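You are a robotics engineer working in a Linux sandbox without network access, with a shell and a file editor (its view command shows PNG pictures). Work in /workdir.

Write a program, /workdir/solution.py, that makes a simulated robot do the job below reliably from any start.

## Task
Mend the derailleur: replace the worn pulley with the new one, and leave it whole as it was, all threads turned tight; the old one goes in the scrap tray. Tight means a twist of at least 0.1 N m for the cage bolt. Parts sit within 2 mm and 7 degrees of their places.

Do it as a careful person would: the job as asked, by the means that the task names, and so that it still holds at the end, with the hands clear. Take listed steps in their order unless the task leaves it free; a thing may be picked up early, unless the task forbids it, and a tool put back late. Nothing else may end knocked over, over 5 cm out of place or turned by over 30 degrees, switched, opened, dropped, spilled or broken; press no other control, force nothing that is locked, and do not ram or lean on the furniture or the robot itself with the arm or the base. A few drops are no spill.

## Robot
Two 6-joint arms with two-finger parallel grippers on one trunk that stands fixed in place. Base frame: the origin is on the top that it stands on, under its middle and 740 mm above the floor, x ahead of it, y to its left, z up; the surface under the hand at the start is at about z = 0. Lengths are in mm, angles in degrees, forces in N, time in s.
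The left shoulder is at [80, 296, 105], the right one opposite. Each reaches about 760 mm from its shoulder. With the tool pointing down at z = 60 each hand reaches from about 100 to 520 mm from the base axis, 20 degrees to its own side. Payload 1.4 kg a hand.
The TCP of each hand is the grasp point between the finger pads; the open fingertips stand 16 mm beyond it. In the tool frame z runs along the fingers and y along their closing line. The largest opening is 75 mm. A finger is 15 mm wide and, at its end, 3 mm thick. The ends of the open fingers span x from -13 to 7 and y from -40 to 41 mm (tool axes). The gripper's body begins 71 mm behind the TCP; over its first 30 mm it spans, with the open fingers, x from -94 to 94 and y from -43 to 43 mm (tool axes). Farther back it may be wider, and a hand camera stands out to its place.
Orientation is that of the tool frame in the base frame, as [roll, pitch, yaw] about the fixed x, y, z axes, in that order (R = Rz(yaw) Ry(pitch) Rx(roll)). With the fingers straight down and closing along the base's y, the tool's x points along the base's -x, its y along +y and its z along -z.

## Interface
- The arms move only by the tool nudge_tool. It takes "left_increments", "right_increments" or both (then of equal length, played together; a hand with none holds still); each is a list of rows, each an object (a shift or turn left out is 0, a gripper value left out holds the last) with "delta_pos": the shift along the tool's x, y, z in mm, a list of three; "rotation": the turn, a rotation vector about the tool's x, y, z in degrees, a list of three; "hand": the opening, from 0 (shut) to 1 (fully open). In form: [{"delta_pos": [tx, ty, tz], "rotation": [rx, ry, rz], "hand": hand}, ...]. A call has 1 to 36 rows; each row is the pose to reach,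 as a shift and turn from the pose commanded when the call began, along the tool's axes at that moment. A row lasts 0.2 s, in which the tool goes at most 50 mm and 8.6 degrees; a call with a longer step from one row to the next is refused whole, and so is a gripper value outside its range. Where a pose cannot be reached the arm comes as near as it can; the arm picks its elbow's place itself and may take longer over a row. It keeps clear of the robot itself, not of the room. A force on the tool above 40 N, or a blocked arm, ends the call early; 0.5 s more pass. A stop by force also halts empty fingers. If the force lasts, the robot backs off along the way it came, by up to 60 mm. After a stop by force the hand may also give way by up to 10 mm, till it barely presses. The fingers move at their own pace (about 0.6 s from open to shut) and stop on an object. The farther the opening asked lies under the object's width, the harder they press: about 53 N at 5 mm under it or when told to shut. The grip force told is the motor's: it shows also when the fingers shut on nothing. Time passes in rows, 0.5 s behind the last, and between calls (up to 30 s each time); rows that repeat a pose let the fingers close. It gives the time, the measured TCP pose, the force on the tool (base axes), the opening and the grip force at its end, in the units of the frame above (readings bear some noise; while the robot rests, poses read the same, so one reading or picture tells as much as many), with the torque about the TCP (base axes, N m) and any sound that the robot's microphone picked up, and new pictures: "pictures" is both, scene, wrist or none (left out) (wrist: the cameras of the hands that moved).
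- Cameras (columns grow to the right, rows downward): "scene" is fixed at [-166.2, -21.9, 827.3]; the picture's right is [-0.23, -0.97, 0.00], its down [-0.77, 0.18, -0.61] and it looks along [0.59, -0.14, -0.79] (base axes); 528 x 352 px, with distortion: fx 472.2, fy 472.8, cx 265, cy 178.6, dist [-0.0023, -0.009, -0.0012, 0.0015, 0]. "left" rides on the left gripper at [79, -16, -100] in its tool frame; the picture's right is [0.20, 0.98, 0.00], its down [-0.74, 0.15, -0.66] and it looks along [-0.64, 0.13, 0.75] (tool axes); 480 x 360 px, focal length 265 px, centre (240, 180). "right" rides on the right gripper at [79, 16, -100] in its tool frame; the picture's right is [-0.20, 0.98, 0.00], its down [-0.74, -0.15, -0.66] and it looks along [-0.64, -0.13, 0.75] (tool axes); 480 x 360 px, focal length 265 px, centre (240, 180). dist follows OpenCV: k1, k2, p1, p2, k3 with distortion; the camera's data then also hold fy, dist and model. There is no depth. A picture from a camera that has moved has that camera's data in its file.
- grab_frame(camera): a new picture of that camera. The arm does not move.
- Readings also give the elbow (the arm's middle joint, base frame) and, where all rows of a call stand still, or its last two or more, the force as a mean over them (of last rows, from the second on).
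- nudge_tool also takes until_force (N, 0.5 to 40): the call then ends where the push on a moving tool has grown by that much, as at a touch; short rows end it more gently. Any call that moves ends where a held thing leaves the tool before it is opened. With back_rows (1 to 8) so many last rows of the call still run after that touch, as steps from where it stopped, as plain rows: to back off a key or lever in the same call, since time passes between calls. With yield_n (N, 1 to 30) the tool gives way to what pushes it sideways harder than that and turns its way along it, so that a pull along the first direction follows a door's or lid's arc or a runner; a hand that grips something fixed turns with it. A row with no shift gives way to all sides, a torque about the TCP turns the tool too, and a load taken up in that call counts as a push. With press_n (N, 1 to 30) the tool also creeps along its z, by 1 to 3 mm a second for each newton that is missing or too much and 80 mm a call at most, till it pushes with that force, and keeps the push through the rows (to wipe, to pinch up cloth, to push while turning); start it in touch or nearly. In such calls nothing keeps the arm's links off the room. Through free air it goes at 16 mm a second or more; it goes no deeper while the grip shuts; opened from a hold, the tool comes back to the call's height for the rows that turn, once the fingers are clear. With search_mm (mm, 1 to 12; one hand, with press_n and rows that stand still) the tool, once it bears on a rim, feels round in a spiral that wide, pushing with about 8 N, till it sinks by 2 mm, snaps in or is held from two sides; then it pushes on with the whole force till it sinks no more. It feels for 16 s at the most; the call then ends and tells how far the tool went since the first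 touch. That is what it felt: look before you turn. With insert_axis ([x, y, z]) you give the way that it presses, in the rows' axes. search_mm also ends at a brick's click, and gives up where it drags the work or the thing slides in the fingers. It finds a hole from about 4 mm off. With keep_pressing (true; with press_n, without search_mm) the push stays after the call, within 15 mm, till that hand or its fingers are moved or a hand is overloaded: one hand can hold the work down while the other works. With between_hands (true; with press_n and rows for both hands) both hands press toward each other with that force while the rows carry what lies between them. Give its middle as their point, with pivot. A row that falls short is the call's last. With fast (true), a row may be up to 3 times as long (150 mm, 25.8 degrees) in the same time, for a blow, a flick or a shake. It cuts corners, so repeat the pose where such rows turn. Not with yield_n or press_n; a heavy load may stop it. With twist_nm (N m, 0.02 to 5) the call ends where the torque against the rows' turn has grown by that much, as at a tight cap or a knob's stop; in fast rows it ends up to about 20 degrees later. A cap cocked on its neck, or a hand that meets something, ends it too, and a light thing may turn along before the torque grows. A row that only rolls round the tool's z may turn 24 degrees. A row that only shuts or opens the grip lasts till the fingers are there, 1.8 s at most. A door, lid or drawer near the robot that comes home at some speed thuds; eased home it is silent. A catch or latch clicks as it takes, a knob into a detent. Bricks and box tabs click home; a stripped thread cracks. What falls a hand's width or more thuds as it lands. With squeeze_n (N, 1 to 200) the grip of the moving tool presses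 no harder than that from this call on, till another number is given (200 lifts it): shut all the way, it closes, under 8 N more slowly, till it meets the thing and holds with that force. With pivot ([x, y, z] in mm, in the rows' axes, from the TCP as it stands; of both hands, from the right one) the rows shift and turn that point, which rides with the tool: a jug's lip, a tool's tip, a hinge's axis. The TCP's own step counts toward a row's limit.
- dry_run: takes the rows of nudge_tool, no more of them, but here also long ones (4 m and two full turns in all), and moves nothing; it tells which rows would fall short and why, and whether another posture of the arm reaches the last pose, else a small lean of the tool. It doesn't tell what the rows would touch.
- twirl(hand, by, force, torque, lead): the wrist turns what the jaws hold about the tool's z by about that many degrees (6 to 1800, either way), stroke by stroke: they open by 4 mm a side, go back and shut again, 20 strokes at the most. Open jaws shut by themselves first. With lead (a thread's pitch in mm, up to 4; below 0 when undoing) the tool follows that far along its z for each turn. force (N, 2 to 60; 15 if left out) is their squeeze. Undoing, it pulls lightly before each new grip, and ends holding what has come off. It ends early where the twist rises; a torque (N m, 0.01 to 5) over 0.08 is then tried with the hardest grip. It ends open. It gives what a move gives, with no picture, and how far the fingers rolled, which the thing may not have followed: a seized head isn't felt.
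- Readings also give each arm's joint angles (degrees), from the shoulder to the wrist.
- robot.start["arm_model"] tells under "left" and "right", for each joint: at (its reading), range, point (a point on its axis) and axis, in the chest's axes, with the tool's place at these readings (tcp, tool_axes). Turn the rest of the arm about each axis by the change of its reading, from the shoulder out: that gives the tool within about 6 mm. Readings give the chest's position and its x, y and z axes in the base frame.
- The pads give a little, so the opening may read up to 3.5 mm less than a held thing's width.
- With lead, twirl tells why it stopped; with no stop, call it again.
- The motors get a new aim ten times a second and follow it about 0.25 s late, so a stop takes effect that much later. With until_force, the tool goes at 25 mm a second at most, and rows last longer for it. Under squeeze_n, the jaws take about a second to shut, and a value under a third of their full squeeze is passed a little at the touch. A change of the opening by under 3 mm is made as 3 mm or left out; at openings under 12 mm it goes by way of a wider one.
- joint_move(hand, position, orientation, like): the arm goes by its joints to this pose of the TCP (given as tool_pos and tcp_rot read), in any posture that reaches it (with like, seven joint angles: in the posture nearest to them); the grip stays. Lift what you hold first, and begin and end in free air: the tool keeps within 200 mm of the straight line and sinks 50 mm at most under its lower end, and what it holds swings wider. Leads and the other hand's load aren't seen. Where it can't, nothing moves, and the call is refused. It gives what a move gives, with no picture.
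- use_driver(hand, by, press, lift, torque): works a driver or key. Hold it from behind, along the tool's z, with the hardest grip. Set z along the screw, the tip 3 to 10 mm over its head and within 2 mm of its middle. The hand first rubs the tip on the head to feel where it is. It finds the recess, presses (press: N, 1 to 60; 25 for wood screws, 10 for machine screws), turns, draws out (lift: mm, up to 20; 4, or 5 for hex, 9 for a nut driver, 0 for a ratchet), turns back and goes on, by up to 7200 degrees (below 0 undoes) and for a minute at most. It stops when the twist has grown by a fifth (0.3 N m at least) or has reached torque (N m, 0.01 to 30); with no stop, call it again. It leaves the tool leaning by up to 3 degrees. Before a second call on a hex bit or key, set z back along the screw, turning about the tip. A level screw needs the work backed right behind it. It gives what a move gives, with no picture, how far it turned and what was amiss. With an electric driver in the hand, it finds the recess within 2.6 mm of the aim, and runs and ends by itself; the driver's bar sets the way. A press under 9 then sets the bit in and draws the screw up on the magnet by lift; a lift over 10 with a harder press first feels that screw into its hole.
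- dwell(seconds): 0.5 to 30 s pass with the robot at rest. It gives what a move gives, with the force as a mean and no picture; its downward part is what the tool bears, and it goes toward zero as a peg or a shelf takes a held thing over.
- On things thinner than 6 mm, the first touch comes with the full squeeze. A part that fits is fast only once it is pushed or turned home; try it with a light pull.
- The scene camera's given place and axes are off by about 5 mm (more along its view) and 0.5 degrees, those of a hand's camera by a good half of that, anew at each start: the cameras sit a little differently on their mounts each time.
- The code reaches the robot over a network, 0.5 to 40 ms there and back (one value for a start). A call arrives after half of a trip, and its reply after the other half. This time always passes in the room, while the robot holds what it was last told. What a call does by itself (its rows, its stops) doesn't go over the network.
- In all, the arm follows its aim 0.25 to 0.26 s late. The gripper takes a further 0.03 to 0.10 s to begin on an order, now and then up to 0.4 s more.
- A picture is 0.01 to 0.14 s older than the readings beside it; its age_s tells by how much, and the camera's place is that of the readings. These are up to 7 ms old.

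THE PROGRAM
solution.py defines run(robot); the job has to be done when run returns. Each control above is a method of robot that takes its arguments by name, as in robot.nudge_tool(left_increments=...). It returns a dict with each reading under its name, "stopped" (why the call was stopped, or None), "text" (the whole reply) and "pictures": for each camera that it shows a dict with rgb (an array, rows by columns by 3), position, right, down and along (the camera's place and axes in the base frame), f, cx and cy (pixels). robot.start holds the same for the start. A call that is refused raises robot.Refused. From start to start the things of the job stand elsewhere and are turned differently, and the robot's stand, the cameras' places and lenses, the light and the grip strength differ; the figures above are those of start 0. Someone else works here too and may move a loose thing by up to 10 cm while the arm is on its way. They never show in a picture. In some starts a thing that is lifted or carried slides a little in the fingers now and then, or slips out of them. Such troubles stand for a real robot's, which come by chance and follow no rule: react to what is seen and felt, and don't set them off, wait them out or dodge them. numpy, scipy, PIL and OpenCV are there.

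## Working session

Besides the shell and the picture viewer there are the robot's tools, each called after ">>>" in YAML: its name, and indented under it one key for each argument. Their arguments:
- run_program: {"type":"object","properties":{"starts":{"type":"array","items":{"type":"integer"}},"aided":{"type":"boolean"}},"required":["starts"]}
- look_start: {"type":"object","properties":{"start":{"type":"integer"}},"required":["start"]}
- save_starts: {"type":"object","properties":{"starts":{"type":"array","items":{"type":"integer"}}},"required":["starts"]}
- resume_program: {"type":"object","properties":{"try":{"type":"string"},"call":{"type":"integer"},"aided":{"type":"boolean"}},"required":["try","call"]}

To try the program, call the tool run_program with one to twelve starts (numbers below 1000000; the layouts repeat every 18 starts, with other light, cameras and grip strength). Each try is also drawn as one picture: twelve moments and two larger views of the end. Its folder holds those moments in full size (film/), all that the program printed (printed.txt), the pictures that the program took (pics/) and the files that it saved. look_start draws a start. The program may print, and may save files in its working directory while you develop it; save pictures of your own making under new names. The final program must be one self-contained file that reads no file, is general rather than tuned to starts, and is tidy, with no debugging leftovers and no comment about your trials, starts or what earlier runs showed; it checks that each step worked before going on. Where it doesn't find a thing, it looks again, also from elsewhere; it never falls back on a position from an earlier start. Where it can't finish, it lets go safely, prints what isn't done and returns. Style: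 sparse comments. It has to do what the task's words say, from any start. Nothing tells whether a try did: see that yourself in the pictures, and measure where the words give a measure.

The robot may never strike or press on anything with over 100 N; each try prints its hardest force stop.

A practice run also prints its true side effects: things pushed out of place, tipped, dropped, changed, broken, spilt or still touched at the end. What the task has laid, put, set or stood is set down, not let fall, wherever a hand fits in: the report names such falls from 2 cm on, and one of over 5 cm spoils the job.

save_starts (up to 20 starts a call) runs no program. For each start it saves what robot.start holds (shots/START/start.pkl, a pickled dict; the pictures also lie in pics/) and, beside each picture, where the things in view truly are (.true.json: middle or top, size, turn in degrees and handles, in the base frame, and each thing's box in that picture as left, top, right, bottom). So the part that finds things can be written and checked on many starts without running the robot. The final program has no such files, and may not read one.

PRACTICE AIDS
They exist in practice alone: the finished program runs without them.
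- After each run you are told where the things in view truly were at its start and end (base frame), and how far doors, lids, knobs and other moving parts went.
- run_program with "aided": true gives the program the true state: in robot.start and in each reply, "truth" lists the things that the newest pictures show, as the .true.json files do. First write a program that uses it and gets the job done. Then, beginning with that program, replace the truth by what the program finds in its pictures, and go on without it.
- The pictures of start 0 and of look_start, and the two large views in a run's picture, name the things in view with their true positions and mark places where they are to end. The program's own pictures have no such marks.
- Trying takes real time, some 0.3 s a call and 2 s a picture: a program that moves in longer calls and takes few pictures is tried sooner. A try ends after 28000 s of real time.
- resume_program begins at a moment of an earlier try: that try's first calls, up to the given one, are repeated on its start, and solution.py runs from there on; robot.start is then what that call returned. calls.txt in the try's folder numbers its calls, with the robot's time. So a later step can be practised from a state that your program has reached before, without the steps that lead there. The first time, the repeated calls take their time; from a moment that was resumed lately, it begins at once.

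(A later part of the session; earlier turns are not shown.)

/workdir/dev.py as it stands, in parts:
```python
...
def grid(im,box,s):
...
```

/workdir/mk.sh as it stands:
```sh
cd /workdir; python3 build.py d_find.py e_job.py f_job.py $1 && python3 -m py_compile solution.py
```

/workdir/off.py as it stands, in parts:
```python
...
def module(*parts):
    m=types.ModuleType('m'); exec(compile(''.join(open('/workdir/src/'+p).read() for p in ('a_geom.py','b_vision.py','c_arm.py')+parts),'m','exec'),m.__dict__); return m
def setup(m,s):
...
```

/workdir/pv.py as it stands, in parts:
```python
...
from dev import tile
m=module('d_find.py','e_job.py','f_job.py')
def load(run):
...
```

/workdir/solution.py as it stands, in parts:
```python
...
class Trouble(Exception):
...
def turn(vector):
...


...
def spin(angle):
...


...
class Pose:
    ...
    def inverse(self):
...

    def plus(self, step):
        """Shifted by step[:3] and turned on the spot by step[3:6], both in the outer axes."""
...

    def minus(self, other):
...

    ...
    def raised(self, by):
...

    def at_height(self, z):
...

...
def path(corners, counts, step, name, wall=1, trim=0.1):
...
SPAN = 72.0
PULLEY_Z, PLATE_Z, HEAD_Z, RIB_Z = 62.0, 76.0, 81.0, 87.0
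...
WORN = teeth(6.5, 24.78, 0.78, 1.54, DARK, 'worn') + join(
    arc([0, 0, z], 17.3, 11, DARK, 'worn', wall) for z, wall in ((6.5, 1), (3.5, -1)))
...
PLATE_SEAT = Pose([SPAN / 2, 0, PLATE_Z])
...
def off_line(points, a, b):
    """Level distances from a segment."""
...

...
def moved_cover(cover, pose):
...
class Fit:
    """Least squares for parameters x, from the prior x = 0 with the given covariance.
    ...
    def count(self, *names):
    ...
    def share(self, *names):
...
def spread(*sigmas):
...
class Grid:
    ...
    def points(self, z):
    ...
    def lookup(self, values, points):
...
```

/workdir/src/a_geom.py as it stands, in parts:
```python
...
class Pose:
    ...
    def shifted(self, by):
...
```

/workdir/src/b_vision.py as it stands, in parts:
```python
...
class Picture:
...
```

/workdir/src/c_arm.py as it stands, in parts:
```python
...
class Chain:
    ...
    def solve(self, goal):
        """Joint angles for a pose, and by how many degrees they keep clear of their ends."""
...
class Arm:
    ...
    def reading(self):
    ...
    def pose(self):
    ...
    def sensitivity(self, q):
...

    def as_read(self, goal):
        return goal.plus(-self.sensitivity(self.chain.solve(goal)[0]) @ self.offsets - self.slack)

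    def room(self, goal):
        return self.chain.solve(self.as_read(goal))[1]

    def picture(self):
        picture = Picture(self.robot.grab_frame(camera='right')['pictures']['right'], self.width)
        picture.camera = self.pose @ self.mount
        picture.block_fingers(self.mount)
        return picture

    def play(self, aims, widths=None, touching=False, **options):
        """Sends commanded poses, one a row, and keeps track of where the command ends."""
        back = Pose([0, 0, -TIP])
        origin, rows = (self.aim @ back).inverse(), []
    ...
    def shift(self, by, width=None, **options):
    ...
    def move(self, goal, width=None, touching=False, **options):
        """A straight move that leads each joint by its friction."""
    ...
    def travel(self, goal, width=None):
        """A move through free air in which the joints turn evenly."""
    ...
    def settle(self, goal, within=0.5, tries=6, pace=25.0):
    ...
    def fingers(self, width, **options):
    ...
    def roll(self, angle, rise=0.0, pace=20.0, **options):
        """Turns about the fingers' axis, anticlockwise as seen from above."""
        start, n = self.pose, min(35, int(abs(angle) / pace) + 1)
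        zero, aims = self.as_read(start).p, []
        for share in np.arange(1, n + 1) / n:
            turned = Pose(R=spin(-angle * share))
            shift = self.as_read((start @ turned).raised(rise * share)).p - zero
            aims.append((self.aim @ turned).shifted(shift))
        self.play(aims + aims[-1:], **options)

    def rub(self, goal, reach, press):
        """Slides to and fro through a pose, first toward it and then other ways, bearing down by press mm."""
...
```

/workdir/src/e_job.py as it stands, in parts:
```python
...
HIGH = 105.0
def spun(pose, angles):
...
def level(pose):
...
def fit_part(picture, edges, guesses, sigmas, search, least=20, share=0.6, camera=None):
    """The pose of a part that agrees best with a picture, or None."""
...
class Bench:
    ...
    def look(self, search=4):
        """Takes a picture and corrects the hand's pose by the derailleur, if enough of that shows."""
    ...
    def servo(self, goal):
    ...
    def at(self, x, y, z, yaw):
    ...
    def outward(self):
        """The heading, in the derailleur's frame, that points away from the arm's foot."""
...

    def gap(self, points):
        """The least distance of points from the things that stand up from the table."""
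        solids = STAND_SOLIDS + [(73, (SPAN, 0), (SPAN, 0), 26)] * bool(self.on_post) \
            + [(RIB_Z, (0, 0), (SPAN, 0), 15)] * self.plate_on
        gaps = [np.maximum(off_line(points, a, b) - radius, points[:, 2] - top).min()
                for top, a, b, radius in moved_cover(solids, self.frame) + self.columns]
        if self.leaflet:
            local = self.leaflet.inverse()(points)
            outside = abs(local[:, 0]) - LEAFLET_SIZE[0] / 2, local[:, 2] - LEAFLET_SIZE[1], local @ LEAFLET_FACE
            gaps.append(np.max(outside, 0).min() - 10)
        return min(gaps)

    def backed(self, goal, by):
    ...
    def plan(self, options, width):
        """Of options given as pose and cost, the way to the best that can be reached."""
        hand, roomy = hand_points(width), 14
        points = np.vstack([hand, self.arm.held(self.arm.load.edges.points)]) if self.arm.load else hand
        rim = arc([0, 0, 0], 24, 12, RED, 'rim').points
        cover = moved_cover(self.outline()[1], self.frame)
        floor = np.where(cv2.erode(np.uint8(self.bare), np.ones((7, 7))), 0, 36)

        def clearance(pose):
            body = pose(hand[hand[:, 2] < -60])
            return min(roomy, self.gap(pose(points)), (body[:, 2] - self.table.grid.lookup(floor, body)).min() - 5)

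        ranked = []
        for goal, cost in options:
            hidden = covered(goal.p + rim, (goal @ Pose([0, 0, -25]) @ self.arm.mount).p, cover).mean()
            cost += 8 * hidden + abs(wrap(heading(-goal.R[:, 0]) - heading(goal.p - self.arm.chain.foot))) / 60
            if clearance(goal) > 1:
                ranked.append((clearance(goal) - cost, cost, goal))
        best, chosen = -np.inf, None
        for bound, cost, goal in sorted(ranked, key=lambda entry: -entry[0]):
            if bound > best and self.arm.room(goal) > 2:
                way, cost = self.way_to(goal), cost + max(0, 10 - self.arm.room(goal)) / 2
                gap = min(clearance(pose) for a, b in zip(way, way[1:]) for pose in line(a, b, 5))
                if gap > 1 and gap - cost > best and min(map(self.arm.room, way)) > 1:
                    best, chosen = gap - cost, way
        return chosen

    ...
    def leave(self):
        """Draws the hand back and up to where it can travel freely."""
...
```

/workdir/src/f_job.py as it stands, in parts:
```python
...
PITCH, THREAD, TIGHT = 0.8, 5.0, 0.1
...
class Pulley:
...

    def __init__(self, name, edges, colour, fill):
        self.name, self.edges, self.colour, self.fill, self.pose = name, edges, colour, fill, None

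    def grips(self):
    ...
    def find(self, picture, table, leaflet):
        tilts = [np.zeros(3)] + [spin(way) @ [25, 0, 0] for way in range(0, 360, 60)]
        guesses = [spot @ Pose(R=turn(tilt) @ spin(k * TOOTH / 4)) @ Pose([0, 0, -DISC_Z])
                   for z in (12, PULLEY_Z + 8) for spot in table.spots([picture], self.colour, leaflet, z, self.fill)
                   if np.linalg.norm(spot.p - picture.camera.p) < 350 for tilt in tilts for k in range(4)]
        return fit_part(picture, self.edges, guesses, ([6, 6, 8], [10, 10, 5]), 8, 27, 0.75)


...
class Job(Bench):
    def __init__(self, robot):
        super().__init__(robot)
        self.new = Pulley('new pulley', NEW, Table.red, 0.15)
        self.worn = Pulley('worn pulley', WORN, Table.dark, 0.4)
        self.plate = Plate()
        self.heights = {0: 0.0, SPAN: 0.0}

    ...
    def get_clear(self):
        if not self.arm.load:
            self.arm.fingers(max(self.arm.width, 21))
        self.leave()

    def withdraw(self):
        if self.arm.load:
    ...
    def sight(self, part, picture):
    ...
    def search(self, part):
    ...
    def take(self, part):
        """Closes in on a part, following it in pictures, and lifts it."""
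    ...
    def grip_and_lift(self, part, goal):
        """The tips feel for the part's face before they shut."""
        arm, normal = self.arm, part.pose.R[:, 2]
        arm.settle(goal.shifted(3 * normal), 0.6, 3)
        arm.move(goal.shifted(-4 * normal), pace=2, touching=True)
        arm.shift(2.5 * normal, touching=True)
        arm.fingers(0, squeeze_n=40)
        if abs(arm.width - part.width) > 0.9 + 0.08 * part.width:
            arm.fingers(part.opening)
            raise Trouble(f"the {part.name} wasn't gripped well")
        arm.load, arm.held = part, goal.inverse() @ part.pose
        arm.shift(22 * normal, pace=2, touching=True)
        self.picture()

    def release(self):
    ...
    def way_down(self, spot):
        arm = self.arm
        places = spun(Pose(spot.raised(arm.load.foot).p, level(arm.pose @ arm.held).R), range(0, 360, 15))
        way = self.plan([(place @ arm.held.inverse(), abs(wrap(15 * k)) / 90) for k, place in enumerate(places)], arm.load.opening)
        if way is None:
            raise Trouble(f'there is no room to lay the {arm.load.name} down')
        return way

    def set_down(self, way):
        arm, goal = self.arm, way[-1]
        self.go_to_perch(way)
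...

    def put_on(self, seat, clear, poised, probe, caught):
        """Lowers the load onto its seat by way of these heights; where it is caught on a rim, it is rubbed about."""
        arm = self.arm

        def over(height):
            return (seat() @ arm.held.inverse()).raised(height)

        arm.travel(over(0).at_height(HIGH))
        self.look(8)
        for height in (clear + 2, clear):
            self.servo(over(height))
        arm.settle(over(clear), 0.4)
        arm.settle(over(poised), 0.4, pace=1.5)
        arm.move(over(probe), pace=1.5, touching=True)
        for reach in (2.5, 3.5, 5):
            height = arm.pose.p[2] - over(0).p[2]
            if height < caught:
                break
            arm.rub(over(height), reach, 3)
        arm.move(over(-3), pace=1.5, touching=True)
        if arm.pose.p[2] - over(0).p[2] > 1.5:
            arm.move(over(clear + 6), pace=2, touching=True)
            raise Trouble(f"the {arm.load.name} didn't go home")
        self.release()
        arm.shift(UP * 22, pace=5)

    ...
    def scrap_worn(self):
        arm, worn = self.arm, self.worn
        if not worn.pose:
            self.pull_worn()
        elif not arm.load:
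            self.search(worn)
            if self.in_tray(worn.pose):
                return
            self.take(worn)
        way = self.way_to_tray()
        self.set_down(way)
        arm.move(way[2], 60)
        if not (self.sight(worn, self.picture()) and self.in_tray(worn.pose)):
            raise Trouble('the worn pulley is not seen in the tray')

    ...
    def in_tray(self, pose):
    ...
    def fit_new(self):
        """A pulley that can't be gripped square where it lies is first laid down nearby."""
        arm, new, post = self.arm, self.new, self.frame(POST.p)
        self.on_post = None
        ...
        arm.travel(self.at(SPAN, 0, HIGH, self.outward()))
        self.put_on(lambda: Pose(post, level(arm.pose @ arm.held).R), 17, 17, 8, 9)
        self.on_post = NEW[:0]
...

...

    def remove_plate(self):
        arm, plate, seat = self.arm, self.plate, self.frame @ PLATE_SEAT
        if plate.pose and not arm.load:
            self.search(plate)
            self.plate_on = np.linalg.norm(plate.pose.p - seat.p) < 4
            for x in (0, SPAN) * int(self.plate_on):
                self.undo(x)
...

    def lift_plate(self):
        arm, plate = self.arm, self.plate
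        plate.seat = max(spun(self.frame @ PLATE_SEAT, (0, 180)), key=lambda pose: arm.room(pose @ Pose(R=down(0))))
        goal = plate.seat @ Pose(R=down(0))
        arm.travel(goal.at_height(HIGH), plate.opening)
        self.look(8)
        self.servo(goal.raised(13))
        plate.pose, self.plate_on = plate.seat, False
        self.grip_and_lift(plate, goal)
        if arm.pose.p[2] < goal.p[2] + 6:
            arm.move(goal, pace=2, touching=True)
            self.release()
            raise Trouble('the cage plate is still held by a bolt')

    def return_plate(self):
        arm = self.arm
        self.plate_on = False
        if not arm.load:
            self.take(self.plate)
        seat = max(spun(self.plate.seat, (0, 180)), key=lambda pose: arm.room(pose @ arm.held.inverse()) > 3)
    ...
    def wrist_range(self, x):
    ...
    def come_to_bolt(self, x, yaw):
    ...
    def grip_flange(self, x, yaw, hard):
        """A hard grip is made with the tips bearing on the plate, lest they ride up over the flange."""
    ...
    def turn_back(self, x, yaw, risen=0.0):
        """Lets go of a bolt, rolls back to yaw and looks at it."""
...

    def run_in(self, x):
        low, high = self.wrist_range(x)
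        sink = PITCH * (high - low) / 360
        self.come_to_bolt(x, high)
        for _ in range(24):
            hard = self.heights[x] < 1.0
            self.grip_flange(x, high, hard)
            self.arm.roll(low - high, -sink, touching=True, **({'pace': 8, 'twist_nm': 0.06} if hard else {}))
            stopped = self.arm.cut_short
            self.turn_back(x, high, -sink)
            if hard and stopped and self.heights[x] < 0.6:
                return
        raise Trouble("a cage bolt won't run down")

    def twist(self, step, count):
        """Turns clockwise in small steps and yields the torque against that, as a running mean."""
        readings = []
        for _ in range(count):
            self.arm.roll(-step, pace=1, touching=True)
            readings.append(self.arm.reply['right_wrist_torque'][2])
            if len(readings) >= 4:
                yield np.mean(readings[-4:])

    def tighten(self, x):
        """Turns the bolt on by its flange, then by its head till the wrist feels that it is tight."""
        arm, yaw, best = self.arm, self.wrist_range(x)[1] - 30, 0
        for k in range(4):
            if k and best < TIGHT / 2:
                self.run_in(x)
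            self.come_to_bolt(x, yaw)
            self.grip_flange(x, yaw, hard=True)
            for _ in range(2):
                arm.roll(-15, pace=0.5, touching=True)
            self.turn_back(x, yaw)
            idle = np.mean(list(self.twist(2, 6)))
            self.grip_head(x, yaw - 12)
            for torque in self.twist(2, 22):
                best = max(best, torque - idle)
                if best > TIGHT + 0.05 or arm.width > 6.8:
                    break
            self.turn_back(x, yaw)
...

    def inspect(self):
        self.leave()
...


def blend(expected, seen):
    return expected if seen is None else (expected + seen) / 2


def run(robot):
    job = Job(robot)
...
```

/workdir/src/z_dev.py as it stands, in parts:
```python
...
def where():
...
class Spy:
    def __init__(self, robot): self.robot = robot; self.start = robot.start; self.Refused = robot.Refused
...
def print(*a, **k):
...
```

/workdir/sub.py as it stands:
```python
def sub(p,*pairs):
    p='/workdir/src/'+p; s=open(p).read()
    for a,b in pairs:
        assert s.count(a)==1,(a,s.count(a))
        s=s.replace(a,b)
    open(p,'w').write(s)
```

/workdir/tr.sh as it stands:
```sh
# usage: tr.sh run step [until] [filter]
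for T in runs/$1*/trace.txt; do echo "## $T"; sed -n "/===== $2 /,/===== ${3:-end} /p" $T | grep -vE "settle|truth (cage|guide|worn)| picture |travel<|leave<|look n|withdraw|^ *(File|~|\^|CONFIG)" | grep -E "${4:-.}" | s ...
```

```bash
cd /workdir; cp src/e_job.py old/e_job_033.py; cp src/f_job.py old/f_job_033.py; cp src/c_arm.py old/c_arm_033.py
python3 - <<'E'
from sub import sub
sub('c_arm.py',
("""    def as_read(self, goal):
        return goal.plus(-self.sensitivity(self.chain.solve(goal)[0]) @ self.offsets - self.slack)

    def room(self, goal):
        return self.chain.solve(self.as_read(goal))[1]
""","""    def uncorrected(self, pose):
        return pose.plus(-self.sensitivity(self.chain.solve(pose)[0]) @ self.offsets)

    def as_read(self, goal):
        return self.reading.plus(self.uncorrected(goal).minus(self.uncorrected(self.pose)))

    def room(self, goal):
        return self.chain.solve(self.uncorrected(goal))[1]
"""),
("""        zero, aims = self.as_read(start).p, []""","""        zero, aims = self.uncorrected(start).p, []"""),
("""shift = self.as_read((start @ turned).raised(rise * share)).p - zero""","""shift = self.uncorrected((start @ turned).raised(rise * share)).p - zero"""),
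)
sub('e_job.py',
('''    def picture(self):
        """Takes a picture; a load is measured anew in it, as it may have slid, and then masked."""
        arm, picture = self.arm, self.arm.picture()
        if arm.load:
            edges, play = arm.load.edges, np.array(arm.load.play)
            slid = [Pose(R=turn([0, angle, 0])) @ held for angle in (0, -12, 12) for held in spun(arm.held, arm.load.turns)]
            arm.held = (fit_part(picture, edges, [arm.held], play, 2, 15, 0.75, arm.mount)
                        or fit_part(picture, edges, slid, 3 * play, 10, 15, 0.55, arm.mount) or arm.held)
''','''    def picture(self, fresh_grip=False):
        """Takes a picture; a load is measured in it, as it may have slid, and then masked."""
        arm, picture = self.arm, self.arm.picture()
        if arm.load:
            edges, play = arm.load.edges, np.array(arm.load.play)
            slid = [Pose(R=turn([0, angle, 0])) @ held for angle in (0, -12, 12) for held in spun(arm.held, arm.load.turns)]
            seen = (fit_part(picture, edges, [arm.held], play, 2, 15, 0.7, arm.mount)
                    or fit_part(picture, edges, slid, 3 * play, 10, 15, 0.55, arm.mount))
            if seen and (fresh_grip or (abs(seen.minus(arm.held)) > [0.9, 0.9, 1.5, 2.5, 2.5, 2.5]).any()):
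                arm.held = seen
'''),
('''    def gap(self, points):
        """The least distance of points from the things that stand up from the table."""
''','''    def gap(self, points, floor):
        """The least distance of points from the things that stand higher than floor."""
'''),
("""        gaps = [np.maximum(off_line(points, a, b) - radius, points[:, 2] - top).min()
                for top, a, b, radius in moved_cover(solids, self.frame) + self.columns]
""","""        gaps = [np.maximum(off_line(points, a, b) - radius, points[:, 2] - top).min()
                for top, a, b, radius in moved_cover(solids, self.frame) + self.columns if top > floor]
"""),
("""        return min(gaps)
""","""        return min(gaps, default=np.inf)
"""),
("""        floor = np.where(cv2.erode(np.uint8(self.bare), np.ones((7, 7))), 0, 36)
""","""        ground = np.where(cv2.erode(np.uint8(self.bare), np.ones((7, 7))), 0, 36)
        floor = options[0][0].p[2] + 12
"""),
("""            return min(roomy, self.gap(pose(points)), (body[:, 2] - self.table.grid.lookup(floor, body)).min() - 5)
""","""            return min(roomy, self.gap(pose(points), floor), (body[:, 2] - self.table.grid.lookup(ground, body)).min() - 5)
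"""),
)
sub('f_job.py',
("""        arm.shift(22 * normal, pace=2, touching=True)
        self.picture()
""","""        arm.shift(22 * normal, pace=2, touching=True)
        self.picture(fresh_grip=True)
"""),
('''    def put_on(self, seat, clear, poised, probe, caught):
        """Lowers the load onto its seat by way of these heights; where it is caught on a rim, it is rubbed about."""
        arm = self.arm

        def over(height):
            return (seat() @ arm.held.inverse()).raised(height)
''','''    def put_on(self, seat, clear, poised, probe, caught, engaged):
        """Lowers the load onto its seat by way of these heights. Where it is caught on a rim, it is rubbed about;
        it is let go only once it has engaged."""
        arm = self.arm

        def over(height):
            return (seat() @ arm.held.inverse()).raised(height)
'''),
("""        if arm.pose.p[2] - over(0).p[2] > 1.5:
""","""        if arm.pose.p[2] - over(0).p[2] > engaged:
"""),
("""        if not (self.sight(worn, self.picture()) and self.in_tray(worn.pose)):
            raise""","""        seen = fit_part(self.picture(), WORN, spun(worn.pose, worn.turns), ([3] * 3, [3, 3, 6]), 8, share=0.55)
        if not (seen and self.in_tray(seen)):
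            raise"""),
("""level(arm.pose @ arm.held).R), 17, 17, 8, 9)""","""level(arm.pose @ arm.held).R), 17, 17, 8, 9, 2)"""),
("""        arm = self.arm
        self.plate_on = False
        if not arm.load:
            self.take(self.plate)
        seat = max(spun(self.plate.seat, (0, 180)), key=lambda pose: arm.room(pose @ arm.held.inverse()) > 3)
        self.put_on(lambda: seat, 11, 4.5, -3, 1)
        self.plate_on = True
        self.inspect()
""","""        arm, plate = self.arm, self.plate
        if not arm.load and self.near_seat():
            self.search(plate)
        self.plate_on = not arm.load and self.near_seat()
        if self.plate_on:
            self.lift_plate()
        elif not arm.load:
            self.take(plate)
        seat = max(spun(plate.seat, (0, 180)), key=lambda pose: arm.room(pose @ arm.held.inverse()) > 3)
        self.put_on(lambda: seat, 11, 4.5, -3, 0.8, 4)
        self.plate_on = True
        self.inspect()
        for x in (0, SPAN):
            self.come_to_bolt(x, self.wrist_range(x)[1])
            arm.move(arm.pose.at_height(PLATE_Z - 7), pace=2, touching=True)
            if arm.pose.p[2] > PLATE_Z + 1.6:
                raise Trouble('an end of the cage plate stands proud')
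"""),
("""            self.plate_on = np.linalg.norm(plate.pose.p - seat.p) < 4
""","""            self.plate_on = self.near_seat()
"""),
("""    def remove_plate(self):
""","""    def near_seat(self):
        return np.linalg.norm((self.plate.pose.p - self.frame(PLATE_SEAT.p)) / [6, 6, 25]) < 1

    def remove_plate(self):
"""),
("""        arm.travel(goal.at_height(HIGH), plate.opening)
""","""        self.leave()
        arm.travel(goal.at_height(HIGH), plate.opening)
"""),
)
s=open('src/f_job.py').read()
a=s.index("    def run_in(self, x):"); b=s.index("    def inspect(self):")
s=s[:a]+'''    def run_in(self, x):
        """Turns a bolt down by its flange till the fingers are felt to slip on it."""
        arm, (low, high) = self.arm, self.wrist_range(x)
        sink, spare = PITCH * (high - low) / 360, 3
        self.come_to_bolt(x, high)
        for _ in range(24):
            hard = self.heights[x] < 1.0
            spare -= self.heights[x] < 0.5
            self.grip_flange(x, high, hard)
            arm.roll(low - high + 12 * hard, -sink, touching=True, **({'pace': 8, 'twist_nm': 0.1} if hard else {}))
            seated = hard and np.mean(list(self.twist(2, 6))) > 0.07
            self.turn_back(x, high, -sink)
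            if (seated or spare < 0) and self.heights[x] < 0.6:
                return
        raise Trouble("a cage bolt won't run down")

    def twist(self, step, count):
        """Turns clockwise in small steps and yields the torque against that, as a running mean."""
        readings = []
        for _ in range(count):
            self.arm.roll(-step, pace=1, touching=True)
            readings.append(self.arm.reply['right_wrist_torque'][2])
            if len(readings) >= 4:
                yield np.mean(readings[-4:])

    def tighten(self, x):
        """Turns a bolt on by its head till the wrist feels that it is tight."""
        arm, yaw, best = self.arm, self.wrist_range(x)[1], 0
        for k in range(6):
            self.come_to_bolt(x, yaw)
            idle = np.mean(list(self.twist(2, 6)))
            if not self.grip_head(x, yaw - 12):
                continue
            for torque in self.twist(2, 30):
                best = max(best, torque - idle)
                if best > TIGHT + 0.05 or arm.width > 6.85 and best > TIGHT / 2:
                    break
            self.turn_back(x, yaw)
            if best > TIGHT + 0.01 and self.heights[x] < 0.8:
                print(f'A cage bolt holds a twist of {best:.2f} N m.')
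                return
            if best < TIGHT / 2:
                self.run_in(x)
        print(f'Not certain: a cage bolt was only felt to hold {best:.2f} N m.')

    def grip_head(self, x, yaw):
        """Grips the hexagon just over the flange and across its flats, both found by feel."""
        arm, height, turns = self.arm, 2.4, 0
        for _ in range(8):
            goal = self.at(x, 0, PLATE_Z + height, yaw - 20 * turns)
            arm.move(goal, 16)
            arm.settle(goal, 0.6, 4)
            arm.fingers(0, squeeze_n=15)
            width = arm.width
            arm.fingers(16)
            if width > 9:
                height = min(4.5, height + 0.6)
            elif width < 4:
                height -= 0.6
            elif width > 7.1 and turns < 3:
                turns += 1
            else:
                arm.fingers(0, squeeze_n=200)
                if 4 < arm.width < 9:
                    return True
                arm.fingers(16)
        return False

'''+s[b:]
s=s.replace('''def blend(expected, seen):
    return expected if seen is None else (expected + seen) / 2


''','')
open('src/f_job.py','w').write(s)
E
sh mk.sh z_dev.py; grep -n "Bench.picture\|def _picture2" solution.py
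cat > tmp/a5.py <<'E'
import sys; sys.path.insert(0,'/workdir')
from pv import *
import pickle
sys.modules['sol']=m
for run in ['032_start0','033_start2','033_start3','033_start4','033_start10','033_start12','033_start15']:
    S=load(run); i=[k for k,e in enumerate(S['pics']) if e['who']=='picture<scrap_worn'][0]; p=picture(S,i)
    F=m.Pose(*S['frame'])
    for yaw in (0,10):
        g=F@m.Pose([-204,43,4],m.spin(yaw))
        best=None
        for guess in m.spun(g,(0,-11,11)):
            f=m.Fit(lambda x:[(p,m.WORN,p.camera.inverse()@guess.plus(x),())],m.spread([3]*3,[3,3,6]),8)
            print(run,yaw,f.count(),round(f.share(),2),end=' | ')
        print()
E
python3 tmp/a5.py
```

```text
1506:def _picture2(self):
032_start0 0 12 0.26 | 032_start0 0 8 0.19 | 032_start0 0 39 0.83 | 
032_start0 10 39 0.83 | 032_start0 10 12 0.29 | 032_start0 10 10 0.24 | 
033_start2 0 28 0.67 | 033_start2 0 14 0.33 | 033_start2 0 13 0.28 | 
033_start2 10 13 0.28 | 033_start2 10 25 0.6 | 033_start2 10 13 0.31 | 
033_start3 0 13 0.31 | 033_start3 0 15 0.36 | 033_start3 0 37 0.88 | 
033_start3 10 37 0.88 | 033_start3 10 15 0.36 | 033_start3 10 15 0.36 | 
033_start4 0 14 0.31 | 033_start4 0 14 0.33 | 033_start4 0 41 0.93 | 
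033_start4 10 41 0.93 | 033_start4 10 14 0.3 | 033_start4 10 17 0.4 | 
033_start10 0 36 0.86 | 033_start10 0 16 0.39 | 033_start10 0 14 0.3 | 
033_start10 10 14 0.3 | 033_start10 10 36 0.86 | 033_start10 10 14 0.33 | 
033_start12 0 11 0.26 | 033_start12 0 12 0.29 | 033_start12 0 32 0.73 | 
033_start12 10 31 0.74 | 033_start12 10 11 0.26 | 033_start12 10 9 0.21 | 
033_start15 0 14 0.32 | 033_start15 0 16 0.38 | 033_start15 0 34 0.81 | 
033_start15 10 34 0.81 | 033_start15 10 14 0.3 | 033_start15 10 15 0.36 | 
```

```bash
cd /workdir; python3 - <<'E'
from sub import sub
sub('f_job.py',
("""    def __init__(self, name, edges, colour, fill):
        self.name, self.edges, self.colour, self.fill, self.pose = name, edges, colour, fill, None
""","""    def __init__(self, name, edges, colour, fill, tilt):
        self.name, self.edges, self.colour, self.fill, self.tilt, self.pose = name, edges, colour, fill, tilt, None
"""),
("spin(way) @ [25, 0, 0]","spin(way) @ [self.tilt, 0, 0]"),
("([6, 6, 8], [10, 10, 5]), 8, 27, 0.75)","([6, 6, 8], [0.4 * self.tilt] * 2, 5), 8, 27, 0.72)"),
("Table.red, 0.15)","Table.red, 0.15, 25)"),
("Table.dark, 0.4)","Table.dark, 0.4, 12)"),
("8, share=0.55)\n        if not (seen and self.in_tray","8, share=0.5)\n        if not (seen and self.in_tray"),
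)
E
sh mk.sh z_dev.py; python3 -c "
import os; os.chdir('/workdir/tmp'); exec(open('/workdir/solution.py').read())"
```

```text
(no output)
```

>>> run_program:
  starts: [2,12,15,10,11,16]
  aided: true

```text
start 2: the program ran to its end; ended at 427 s after 317 calls; force stops 0; side effects: none; picture: runs/034_start2/film.png
truly, at the start (base frame, mm): guide pulley middle [270.0, -273.0, 67.0], turned -45.0 degrees; new pulley middle [421.0, -321.0, 13.0], turned 100.0 degrees; cage plate middle [296.0, -298.0, 80.0], turned -45.0 degrees; cage bolt middle [270.0, -273.0, 75.0], turned -45.0 degrees; cage bolt middle [321.0, -324.0, 75.0], turned -45.0 degrees; worn pulley middle [321.0, -324.0, 67.0], turned -45.0 degrees; scrap tray top [154.0, -100.0, 4.0], turned -45.0 degrees; derailleur parts board middle [523.0, -426.0, 26.0], turned -15.0 degrees; hex driver middle [601.0, -406.0, 84.0], turned -15.0 degrees; derailleur leaflet middle [568.0, -86.0, 133.0], turned -48.0 degrees; scrap tray middle [154.0, -100.0, 13.0], turned -45.0 degrees
truly, at the end (base frame, mm): guide pulley middle [271.0, -273.0, 67.0], turned -41.0 degrees; new pulley middle [321.0, -323.0, 67.0], turned 48.0 degrees; cage plate middle [289.0, -412.0, 7.0], turned -30.0 degrees; cage bolt middle [257.0, -393.0, 7.0], turned 97.0 degrees; cage bolt middle [320.0, -430.0, 7.0], turned 76.0 degrees; worn pulley middle [163.0, -96.0, 9.0], turned 36.0 degrees; scrap tray top [154.0, -100.0, 4.0], turned -45.0 degrees; derailleur parts board middle [523.0, -426.0, 26.0], turned -15.0 degrees; scrap tray middle [154.0, -100.0, 13.0], turned -45.0 degrees; hex driver middle [601.0, -406.0, 84.0], turned -15.0 degrees; derailleur leaflet middle [568.0, -86.0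, 133.0], turned -48.0 degrees
FAILED in putting the cage plate back call 315 TypeError("can't multiply sequence by non-int of type 'numpy.bool'")

start 12: the program ran to its end; ended at 452 s after 354 calls; force stops 0; side effects: none; picture: runs/034_start12/film.png
truly, at the start (base frame, mm): guide pulley middle [341.0, -203.0, 67.0], turned -45.0 degrees; new pulley middle [647.0, -268.0, 5.0], turned -127.0 degrees; cage plate middle [366.0, -228.0, 80.0], turned -45.0 degrees; cage bolt middle [392.0, -253.0, 75.0], turned -45.0 degrees; worn pulley middle [392.0, -254.0, 67.0], turned -45.0 degrees; scrap tray top [225.0, -30.0, 4.0], turned -45.0 degrees; derailleur parts board middle [556.0, -418.0, 26.0], turned -65.0 degrees; scrap tray middle [225.0, -30.0, 13.0], turned -45.0 degrees; derailleur leaflet middle [567.0, 35.0, 133.0], turned -44.0 degrees
truly, at the end (base frame, mm): guide pulley middle [341.0, -203.0, 67.0], turned -45.0 degrees; new pulley middle [392.0, -253.0, 67.0], turned -81.0 degrees; cage plate middle [307.0, -291.0, 7.0], turned -30.0 degrees; cage bolt middle [277.0, -271.0, 7.0], turned 43.0 degrees; cage bolt middle [340.0, -308.0, 7.0], turned 91.0 degrees; worn pulley middle [227.0, -30.0, 9.0], turned 15.0 degrees; scrap tray top [225.0, -30.0, 4.0], turned -45.0 degrees; derailleur parts board middle [556.0, -418.0, 26.0], turned -65.0 degrees; scrap tray middle [225.0, -30.0, 13.0], turned -45.0 degrees; derailleur leaflet middle [567.0, 35.0, 133.0], turned -44.0 degrees
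FAILED in putting the cage plate back call 352 TypeError("can't multiply sequence by non-int of type 'numpy.bool'")

start 15: the program ran to its end; ended at 500 s after 416 calls; force stops 0; side effects: none; picture: runs/034_start15/film.png
truly, at the start (base frame, mm): guide pulley middle [377.0, -238.0, 67.0], turned -45.0 degrees; new pulley middle [618.0, -342.0, 17.0], turned 154.0 degrees; cage plate middle [402.0, -263.0, 80.0], turned -45.0 degrees; cage bolt middle [376.0, -238.0, 75.0], turned -45.0 degrees; cage bolt middle [427.0, -288.0, 75.0], turned -45.0 degrees; worn pulley middle [427.0, -289.0, 67.0], turned -45.0 degrees; scrap tray top [260.0, -65.0, 4.0], turned -45.0 degrees; derailleur parts board middle [629.0, -331.0, 26.0], turned -41.0 degrees; scrap tray middle [260.0, -65.0, 13.0], turned -45.0 degrees; derailleur leaflet middle [600.0, 29.0, 133.0], turned -52.0 degrees
truly, at the end (base frame, mm): guide pulley middle [377.0, -238.0, 67.0], turned -45.0 degrees; new pulley middle [427.0, -288.0, 67.0], turned -160.0 degrees; cage plate middle [342.0, -330.0, 7.0], turned -30.0 degrees; cage bolt middle [312.0, -310.0, 7.0], turned -17.0 degrees; cage bolt middle [375.0, -347.0, 7.0], turned -89.0 degrees; worn pulley middle [265.0, -64.0, 9.0], turned 15.0 degrees; scrap tray top [260.0, -65.0, 4.0], turned -45.0 degrees; scrap tray middle [260.0, -65.0, 13.0], turned -45.0 degrees; derailleur parts board middle [629.0, -331.0, 26.0], turned -41.0 degrees; derailleur leaflet middle [600.0, 29.0, 133.0], turned -52.0 degrees; hex driver middle [709.0, -347.0, 84.0], turned -41.0 degrees
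FAILED in putting the cage plate back call 414 TypeError("can't multiply sequence by non-int of type 'numpy.bool'")

start 10: the program ran to its end; ended at 465 s after 367 calls; force stops 0; side effects: none; picture: runs/034_start10/film.png
truly, at the start (base frame, mm): guide pulley middle [270.0, -273.0, 67.0], turned -45.0 degrees; new pulley middle [503.0, -437.0, 17.0], turned -10.0 degrees; cage plate middle [296.0, -298.0, 80.0], turned -45.0 degrees; cage bolt middle [321.0, -324.0, 75.0], turned -45.0 degrees; worn pulley middle [321.0, -324.0, 67.0], turned -45.0 degrees; scrap tray top [154.0, -100.0, 4.0], turned -45.0 degrees; derailleur parts board middle [516.0, -416.0, 26.0], turned -47.0 degrees; derailleur leaflet middle [377.0, -40.0, 133.0], turned -44.0 degrees; scrap tray middle [154.0, -100.0, 13.0], turned -45.0 degrees
truly, at the end (base frame, mm): guide pulley middle [270.0, -273.0, 67.0], turned -45.0 degrees; new pulley middle [321.0, -323.0, 67.0], turned 69.0 degrees; cage plate middle [278.0, -406.0, 7.0], turned -30.0 degrees; cage bolt middle [248.0, -388.0, 7.0], turned -19.0 degrees; cage bolt middle [311.0, -423.0, 7.0], turned -157.0 degrees; worn pulley middle [160.0, -94.0, 9.0], turned 33.0 degrees; scrap tray top [154.0, -100.0, 4.0], turned -45.0 degrees; derailleur parts board middle [516.0, -416.0, 26.0], turned -47.0 degrees; derailleur leaflet middle [377.0, -40.0, 133.0], turned -44.0 degrees; scrap tray middle [154.0, -100.0, 13.0], turned -45.0 degrees
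FAILED in putting the cage plate back call 365 TypeError("can't multiply sequence by non-int of type 'numpy.bool'")

start 11: the program ran to its end; ended at 488 s after 393 calls; force stops 0; side effects: none; picture: runs/034_start11/film.png
truly, at the start (base frame, mm): guide pulley middle [377.0, -238.0, 67.0], turned -45.0 degrees; new pulley middle [647.0, -302.0, 5.0], turned -53.0 degrees; cage plate middle [402.0, -263.0, 80.0], turned -45.0 degrees; cage bolt middle [376.0, -238.0, 75.0], turned -45.0 degrees; cage bolt middle [427.0, -288.0, 75.0], turned -45.0 degrees; worn pulley middle [427.0, -289.0, 67.0], turned -45.0 degrees; scrap tray top [260.0, -65.0, 4.0], turned -45.0 degrees; derailleur parts board middle [592.0, -471.0, 26.0], turned -21.0 degrees; scrap tray middle [260.0, -65.0, 13.0], turned -45.0 degrees; hex driver middle [672.0, -459.0, 84.0], turned -21.0 degrees; derailleur leaflet middle [564.0, 9.0, 133.0], turned -51.0 degrees
truly, at the end (base frame, mm): guide pulley middle [376.0, -238.0, 67.0], turned -45.0 degrees; new pulley middle [427.0, -289.0, 67.0], turned 0.0 degrees; cage plate middle [339.0, -323.0, 7.0], turned -30.0 degrees; cage bolt middle [309.0, -306.0, 7.0], turned 22.0 degrees; cage bolt middle [372.0, -342.0, 7.0], turned -35.0 degrees; worn pulley middle [264.0, -68.0, 9.0], turned 15.0 degrees; scrap tray top [260.0, -65.0, 4.0], turned -45.0 degrees; scrap tray middle [260.0, -65.0, 13.0], turned -45.0 degrees; derailleur parts board middle [592.0, -471.0, 26.0], turned -21.0 degrees; derailleur leaflet middle [564.0, 9.0, 133.0], turned -51.0 degrees; hex driver middle [672.0, -459.0, 84.0], turned -21.0 degrees
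FAILED in putting the cage plate back call 391 TypeError("can't multiply sequence by non-int of type 'numpy.bool'")

start 16: the program ran to its end; ended at 451 s after 367 calls; force stops 0; side effects: none; picture: runs/034_start16/film.png
truly, at the start (base frame, mm): guide pulley middle [341.0, -203.0, 67.0], turned -45.0 degrees; new pulley middle [559.0, -167.0, 5.0], turned -99.0 degrees; cage plate middle [366.0, -228.0, 80.0], turned -45.0 degrees; cage bolt middle [341.0, -202.0, 75.0], turned -45.0 degrees; cage bolt middle [392.0, -253.0, 75.0], turned -45.0 degrees; worn pulley middle [392.0, -254.0, 67.0], turned -45.0 degrees; scrap tray top [225.0, -30.0, 4.0], turned -45.0 degrees; derailleur parts board middle [608.0, -396.0, 26.0], turned -28.0 degrees; hex driver middle [688.0, -393.0, 84.0], turned -28.0 degrees; scrap tray middle [225.0, -30.0, 13.0], turned -45.0 degrees; derailleur leaflet middle [641.0, -33.0, 133.0], turned -44.0 degrees
truly, at the end (base frame, mm): guide pulley middle [341.0, -203.0, 67.0], turned -45.0 degrees; new pulley middle [391.0, -253.0, 67.0], turned 140.0 degrees; cage plate middle [302.0, -290.0, 7.0], turned -30.0 degrees; cage bolt middle [273.0, -271.0, 7.0], turned -13.0 degrees; cage bolt middle [335.0, -307.0, 7.0], turned -28.0 degrees; worn pulley middle [223.0, -29.0, 9.0], turned 15.0 degrees; scrap tray top [225.0, -30.0, 4.0], turned -45.0 degrees; scrap tray middle [225.0, -30.0, 13.0], turned -45.0 degrees; derailleur leaflet middle [641.0, -33.0, 133.0], turned -44.0 degrees; derailleur parts board middle [608.0, -396.0, 26.0], turned -28.0 degrees; hex driver middle [688.0, -393.0, 84.0], turned -28.0 degrees
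FAILED in putting the cage plate back call 365 TypeError("can't multiply sequence by non-int of type 'numpy.bool'")
```

```bash
cd /workdir; python3 - <<'E'
from sub import sub
sub('f_job.py',
("        return np.linalg.norm((self.plate.pose.p - self.frame(PLATE_SEAT.p)) / [6, 6, 25]) < 1\n","        return bool(np.linalg.norm((self.plate.pose.p - self.frame(PLATE_SEAT.p)) / [6, 6, 25]) < 1)\n"))
E
sh mk.sh z_dev.py; for r in runs/034*; do echo $r; grep -E "PRINT S|rub<" $r/trace.txt | cut -c1-120;  sed -n "/===== 5 /,/===== 6 /p" $r/trace.txt | grep -E "(go<move|move)<put_on|fingers<grip_and|in hand|truth new" | sed 's/go<move<//; s/<fit_new//; s/Mz [-0-9.]* //; s/  */ /g; s/\[ /[/g' | cut -c1-120 | tail -12; done
```

```text
runs/034_start10
332 430s fingers<grip_and_lift<take 3 [281.6 47.1 20.2 0. -0.1 -29.1] F [-0.4, 0.1, 2.2] w 21.0 
 truth new pulley [279.3 47.4 36. ] -5.0 0
 fit_part n 33 0.85 new in hand [1.6 0.1 8.1] axis [0.5 -0.6] 94.2
 truth new pulley [71.4 -0.7 103. ] 69.0 0
 fit_part n 33 0.82 new in hand [1.4 -0.3 8.5] axis [-0.9 -0.1] 94.5
 truth new pulley [71.4 0.7 86. ] 69.0 0
 fit_part n 32 0.82 new in hand [1.3 -0.3 8.5] axis [-0.3 0.3] 94.9
 truth new pulley [71.4 0.7 86. ] 69.0 1
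 fit_part n 30 0.77 new in hand [1.4 -0.3 8.5] axis [-0.6 0.4] 95.0
360 457s move<put_on 7 [73. 1.1 78.3 -0.6 -0.2 44.8] F [0.0, -0.7, 0.8] w 21.0 
361 459s move<put_on 8 [73.5 1.2 69.2 -0.6 -0.3 44.7] F [0.5, 0.3, 3.1] w 21.0 
 truth new pulley [71.4 0.7 67. ] 69.0 0
runs/034_start11
361 455s fingers<grip_and_lift<take 3 [135.1 -52.9 7.5 0.2 0.5 34.2] F [-0.1, 0.5, 0.9] w 22.2 
 truth new pulley [133.6 -53. 19. ] -16.0 1
 fit_part n 41 1.0 new in hand [0.4 0. 7.5] axis [-0.8 -0.6] 168.9
 truth new pulley [72.1 0. 102. ] 0.0 1
 fit_part n 41 1.0 new in hand [0.3 -0.1 7.9] axis [-0.8 -0.2] 168.8
 truth new pulley [70.7 0. 85. ] 0.0 1
 fit_part n 37 0.9 new in hand [0.2 -0.1 7.9] axis [-0.7 -0.2] 168.9
 truth new pulley [71.4 -0.7 85. ] 0.0 1
 fit_part n 37 0.9 new in hand [0.3 -0.1 7.9] axis [-0.7 -0.2] 168.9
386 478s move<put_on 7 [71.6 0.6 77. 0.2 -0.9 50.6] F [2.1, 1.1, -0.2] w 22.2 
387 481s move<put_on 8 [72.7 0.1 69.4 0.6 -1.3 50.5] F [2.4, -0.1, 4.0] w 22.2 
 truth new pulley [71.4 -0.7 67. ] 0.0 0
runs/034_start12
347 442s rub<put_on<fit_new 36 [72.1  0.9 78.1  0.3 -0.5 58.8] F [0.3, -0.8, -0.5] Mz 0.01 w 22.2  
329 419s fingers<grip_and_lift<take 3 [142. -74.4 6.9 -0.1 -0.1 38.3] F [-0.3, 0.2, 1.5] w 22.6 
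 truth new pulley [140. -75. 21.] -101.0 1
 fit_part n 40 1.0 new in hand [0.6 0.1 7.3] axis [-0.5 -0.3] 159.8
 truth new pulley [71.4 -0.7 105. ] -80.0 1
 fit_part n 40 1.0 new in hand [0.6 0.1 7.4] axis [-0.6 -0.3] 159.8
 truth new pulley [71.4 -0.7 86. ] -81.0 1
 fit_part n 40 1.0 new in hand [0.6 0.1 7.4] axis [-0.6 -0.2] 159.9
 truth new pulley [71.4 -0.7 85. ] -81.0 1
 fit_part n 40 1.0 new in hand [0.7 0.1 7.3] axis [-0.6 -0.2] 159.9
346 434s move<put_on 7 [72.5 2. 80.1 0.5 -0.6 58.9] F [-0.1, 0.1, -0.4] w 22.2 
348 445s move<put_on 9 [72.7 1.8 68.5 0.6 -0.7 58.8] F [2.3, -0.7, 4.2] w 22.6 
 truth new pulley [71.4 0.7 67. ] -81.0 0
runs/034_start15
409 491s rub<put_on<fit_new 36 [72.1 -0.2 77.4  0.1 -0.9 54.3] F [0.0, -0.8, -0.1] Mz 0.0 w 22.1  
373 455s fingers<grip_and_lift<take 3 [130.7 -47.3 7.4 -0.3 0.2 36.3] F [1.0, -0.3, 2.3] w 22.1 
 truth new pulley [128. -48.8 20. ] -178.0 1
 fit_part n 42 0.98 new in hand [-0.1 0. 7.5] axis [-0.6 -0.6] 169.1
 truth new pulley [70.7 -1.4 105. ] -160.0 0
 fit_part n 34 0.79 new in hand [-0.1 -0.1 7.7] axis [-1.5 -0.1] 169.4
 truth new pulley [71.4 -0.7 86. ] -160.0 1
 fit_part n 39 0.89 new in hand [-0.2 -0. 7.9] axis [-1.1 -0.3] 169.0
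 truth new pulley [70. -0.7 85. ] -159.0 1
 fit_part n 36 0.86 new in hand [-0.1 -0.1 7.6] axis [-1.1 -0.2] 169.2
408 483s move<put_on 7 [72. -0.3 79.1 0.1 -0.9 54.3] F [0.3, -0.5, -0.3] w 22.1 
410 493s move<put_on 8 [72.1 0.1 68.8 0.4 -1.1 54.3] F [0.9, -0.4, 3.0] w 21.9 
 truth new pulley [70.7 0. 67. ] -160.0 0
runs/034_start16
360 441s rub<put_on<fit_new 36 [72.   1.1 77.2  0.6 -0.7 60.5] F [-1.3, -0.8, -0.4] Mz 0.0 w 21.8  
333 407s fingers<grip_and_lift<take 3 [128.7 179.8 7.7 0.1 -0.3 -179.2] F [-1.8, -0.7, 0.4] w 22.2 
 truth new pulley [128. 178.9 23. ] -99.0 0
 fit_part n 42 1.0 new in hand [0.5 0. 7.7] axis [-0.5 -0.4] -59.8
 truth new pulley [69.3 1.4 104. ] 140.0 1
 fit_part n 42 1.0 new in hand [0.3 0. 7.9] axis [-0.8 -0.4] -59.7
 truth new pulley [70. 0.7 87. ] 140.0 1
 fit_part n 40 0.95 new in hand [0.4 0. 7.8] axis [-0.7 -0.5] -59.7
 truth new pulley [71.4 -0.7 84. ] 140.0 1
 fit_part n 40 0.95 new in hand [0.3 0. 7.8] axis [-0.7 -0.7] -59.8
359 434s move<put_on 7 [72.2 0.7 79.1 0.3 -0.4 60.6] F [0.5, 0.6, 0.8] w 21.8 
361 444s move<put_on 9 [73.2 0.5 68.4 0.4 -0.6 60.4] F [0.6, 0.4, 3.7] w 21.8 
 truth new pulley [70.7 0. 67. ] 140.0 0
runs/034_start2
308 403s rub<put_on<fit_new 36 [72.1  0.7 79.6  0.7 -0.5 50.2] F [0.6, -0.1, 1.8] Mz -0.05 w 22.4  
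309 411s rub<put_on<fit_new 36 [71.8  1.2 79.5  1.  -0.6 50.2] F [-0.6, -0.5, 0.3] Mz 0.03 w 22.4  
310 419s rub<put_on<fit_new 36 [72.6  1.4 76.1  0.9 -0.5 50.1] F [-0.8, 0.2, -0.3] Mz 0.01 w 22.4  
292 381s fingers<grip_and_lift<take 3 [141.8 73.9 15. 13. -23.6 107.2] F [-2.3, 0.8, 3.3] w 22.4 
 truth new pulley [132.2 67.2 25. ] 102.0 26
 fit_part n 40 1.0 new in hand [1.1 -0.1 8. ] axis [-0.5 -0.1] -141.3
 truth new pulley [71.4 0.7 102. ] 48.0 0
 fit_part n 40 1.0 new in hand [1. -0.2 8.2] axis [-0.6 0.2] -141.2
 truth new pulley [70.7 0. 87. ] 48.0 1
 fit_part n 40 1.0 new in hand [1.1 -0.1 8.2] axis [-0.6 0. ] -141.3
 truth new pulley [72.1 0. 85. ] 48.0 2
 fit_part n 40 1.0 new in hand [1. -0.1 8.2] axis [-0.5 0. ] -141.3
307 396s move<put_on 8 [71.9 1. 79.7 0.3 -0.5 50.2] F [0.6, -0.1, 1.9] w 22.4 
311 421s move<put_on 8 [72.7 1.6 69. 0.7 -0.4 50.1] F [1.4, 0.3, 2.6] w 22.4 
 truth new pulley [71.4 0.7 67. ] 48.0 0
```

```bash
cd /workdir; grep "=====" runs/034_start2/trace.txt; cat > config.py <<'E'
state='034_start2/step6.pkl'
last=6
def trial(job,g):
    np=g['np']; Pose=g['Pose']; say=g['say']; spin=g['spin']; level=g['level']; heading=g['heading']
    arm=job.arm; job.on_post=None; job.take(job.new)
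    post=job.frame(g['POST'].p)
    arm.travel(job.at(72,0,105,job.outward()))
    def over(h): return (Pose(post,level(arm.pose@arm.held).R)@arm.held.inverse()).raised(h)
    def H(): return arm.pose.p[2]-over(0).p[2]
    job.look(8); job.servo(over(19)); job.servo(over(17))
    def rosette(goal,reach,press,phase):
        aim=arm.as_read(goal).raised(-press)
        arm.play([aim.shifted(spin(phase+k*7.5)@[reach*np.sin((k+1)*np.pi/4),0,0]) for k in range(36)],touching=True)
    def circle(goal,reach,press,phase):
        aim=arm.as_read(goal).raised(-press)
        arm.play([aim.shifted(spin(phase+k*40)@[reach*np.sin((k+1)*np.pi/36),0,0]) for k in range(36)],touching=True)
    rng=np.random.default_rng(1)
    for n in range(24):
        off=spin(rng.uniform(0,360))@[1.0,0,0]; kind='ABCD'[n%4]
        arm.settle(over(17).shifted(off),0.4); arm.move(over(7).shifted(off),pace=1.5,touching=True)
        hs=[H()]
        for k in range(4):
            if H()<9: break
            goal=over(H()).shifted(off)
            if kind=='A': arm.rub(goal,(2.5,3.5,5,5)[k],3)
            if kind=='B': rosette(goal,4.5,5,k*50)
            if kind=='C': circle(goal,5,5,k*50)
            if kind=='D':
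                arm.play([arm.aim]*3,touching=True,press_n=5,search_mm=3); arm.aim=arm.reading
            hs.append(H())
        g['print'](kind,np.round(hs,1),round(arm.width,1))
        arm.move(over(20),pace=3,touching=True); job.look()
    job.put_on(lambda: Pose(post, level(arm.pose @ arm.held).R), 17, 17, 8, 9, 2)
instead={6:trial}
E
```

```text
===== 0 finding the parts after call 0 0
===== 1 undoing the first cage bolt after call 32 28
===== 2 undoing the second cage bolt after call 123 189
===== 3 taking the cage plate off after call 217 321
===== 4 scrapping the worn pulley after call 241 357
===== 5 fitting the new pulley after call 271 396
===== 6 putting the cage plate back after call 315 468
===== end 317 470
```

>>> resume_program:
  try: "034_start2"
  call: 315
  aided: true

```text
start 2: the program ran to its end; ended at 651 s after 260 calls; force stops 0; side effects: none; picture: runs/035_start2/film.png
truly, at the start (base frame, mm): guide pulley middle [270.0, -273.0, 67.0], turned -45.0 degrees; new pulley middle [421.0, -321.0, 13.0], turned 100.0 degrees; cage plate middle [296.0, -298.0, 80.0], turned -45.0 degrees; cage bolt middle [270.0, -273.0, 75.0], turned -45.0 degrees; cage bolt middle [321.0, -324.0, 75.0], turned -45.0 degrees; worn pulley middle [321.0, -324.0, 67.0], turned -45.0 degrees; scrap tray top [154.0, -100.0, 4.0], turned -45.0 degrees; derailleur parts board middle [523.0, -426.0, 26.0], turned -15.0 degrees; hex driver middle [601.0, -406.0, 84.0], turned -15.0 degrees; derailleur leaflet middle [568.0, -86.0, 133.0], turned -48.0 degrees; scrap tray middle [154.0, -100.0, 13.0], turned -45.0 degrees
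truly, at the end (base frame, mm): guide pulley middle [271.0, -273.0, 67.0], turned -41.0 degrees; new pulley middle [321.0, -323.0, 67.0], turned 48.0 degrees; cage plate middle [289.0, -412.0, 7.0], turned -30.0 degrees; cage bolt middle [257.0, -393.0, 7.0], turned 97.0 degrees; cage bolt middle [320.0, -430.0, 7.0], turned 76.0 degrees; worn pulley middle [163.0, -96.0, 9.0], turned 36.0 degrees; scrap tray top [154.0, -100.0, 4.0], turned -45.0 degrees; derailleur parts board middle [523.0, -426.0, 26.0], turned -15.0 degrees; scrap tray middle [154.0, -100.0, 13.0], turned -45.0 degrees; hex driver middle [601.0, -406.0, 84.0], turned -15.0 degrees; derailleur leaflet middle [568.0, -86.0, 133.0], turned -48.0 degrees
Setback: the derailleur wasn't found.
Setback: the fingers can't be made out in the hand's camera.
Setback: the derailleur wasn't found.
Setback: the fingers can't be made out in the hand's camera.
Setback: the derailleur wasn't found.
Setback: the fingers can't be made out in the hand's camera.
Setback: the derailleur wasn't found.
FAILED in finding the parts call 259 Trouble('gave up')
```

```bash
cd /workdir; echo "force=True" >> config.py; python3 - <<'E'
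from sub import sub
sub('e_job.py',
("""        arm = self.arm
        pictures = [Picture(arm.robot.start['pictures']['right'], arm.width)]
""","""        arm, start = self.arm, self.arm.robot.start
        pictures = [Picture(start['pictures']['right'], start['right_width'])]
"""))
E
sh mk.sh z_dev.py
```

```text
(no output)
```

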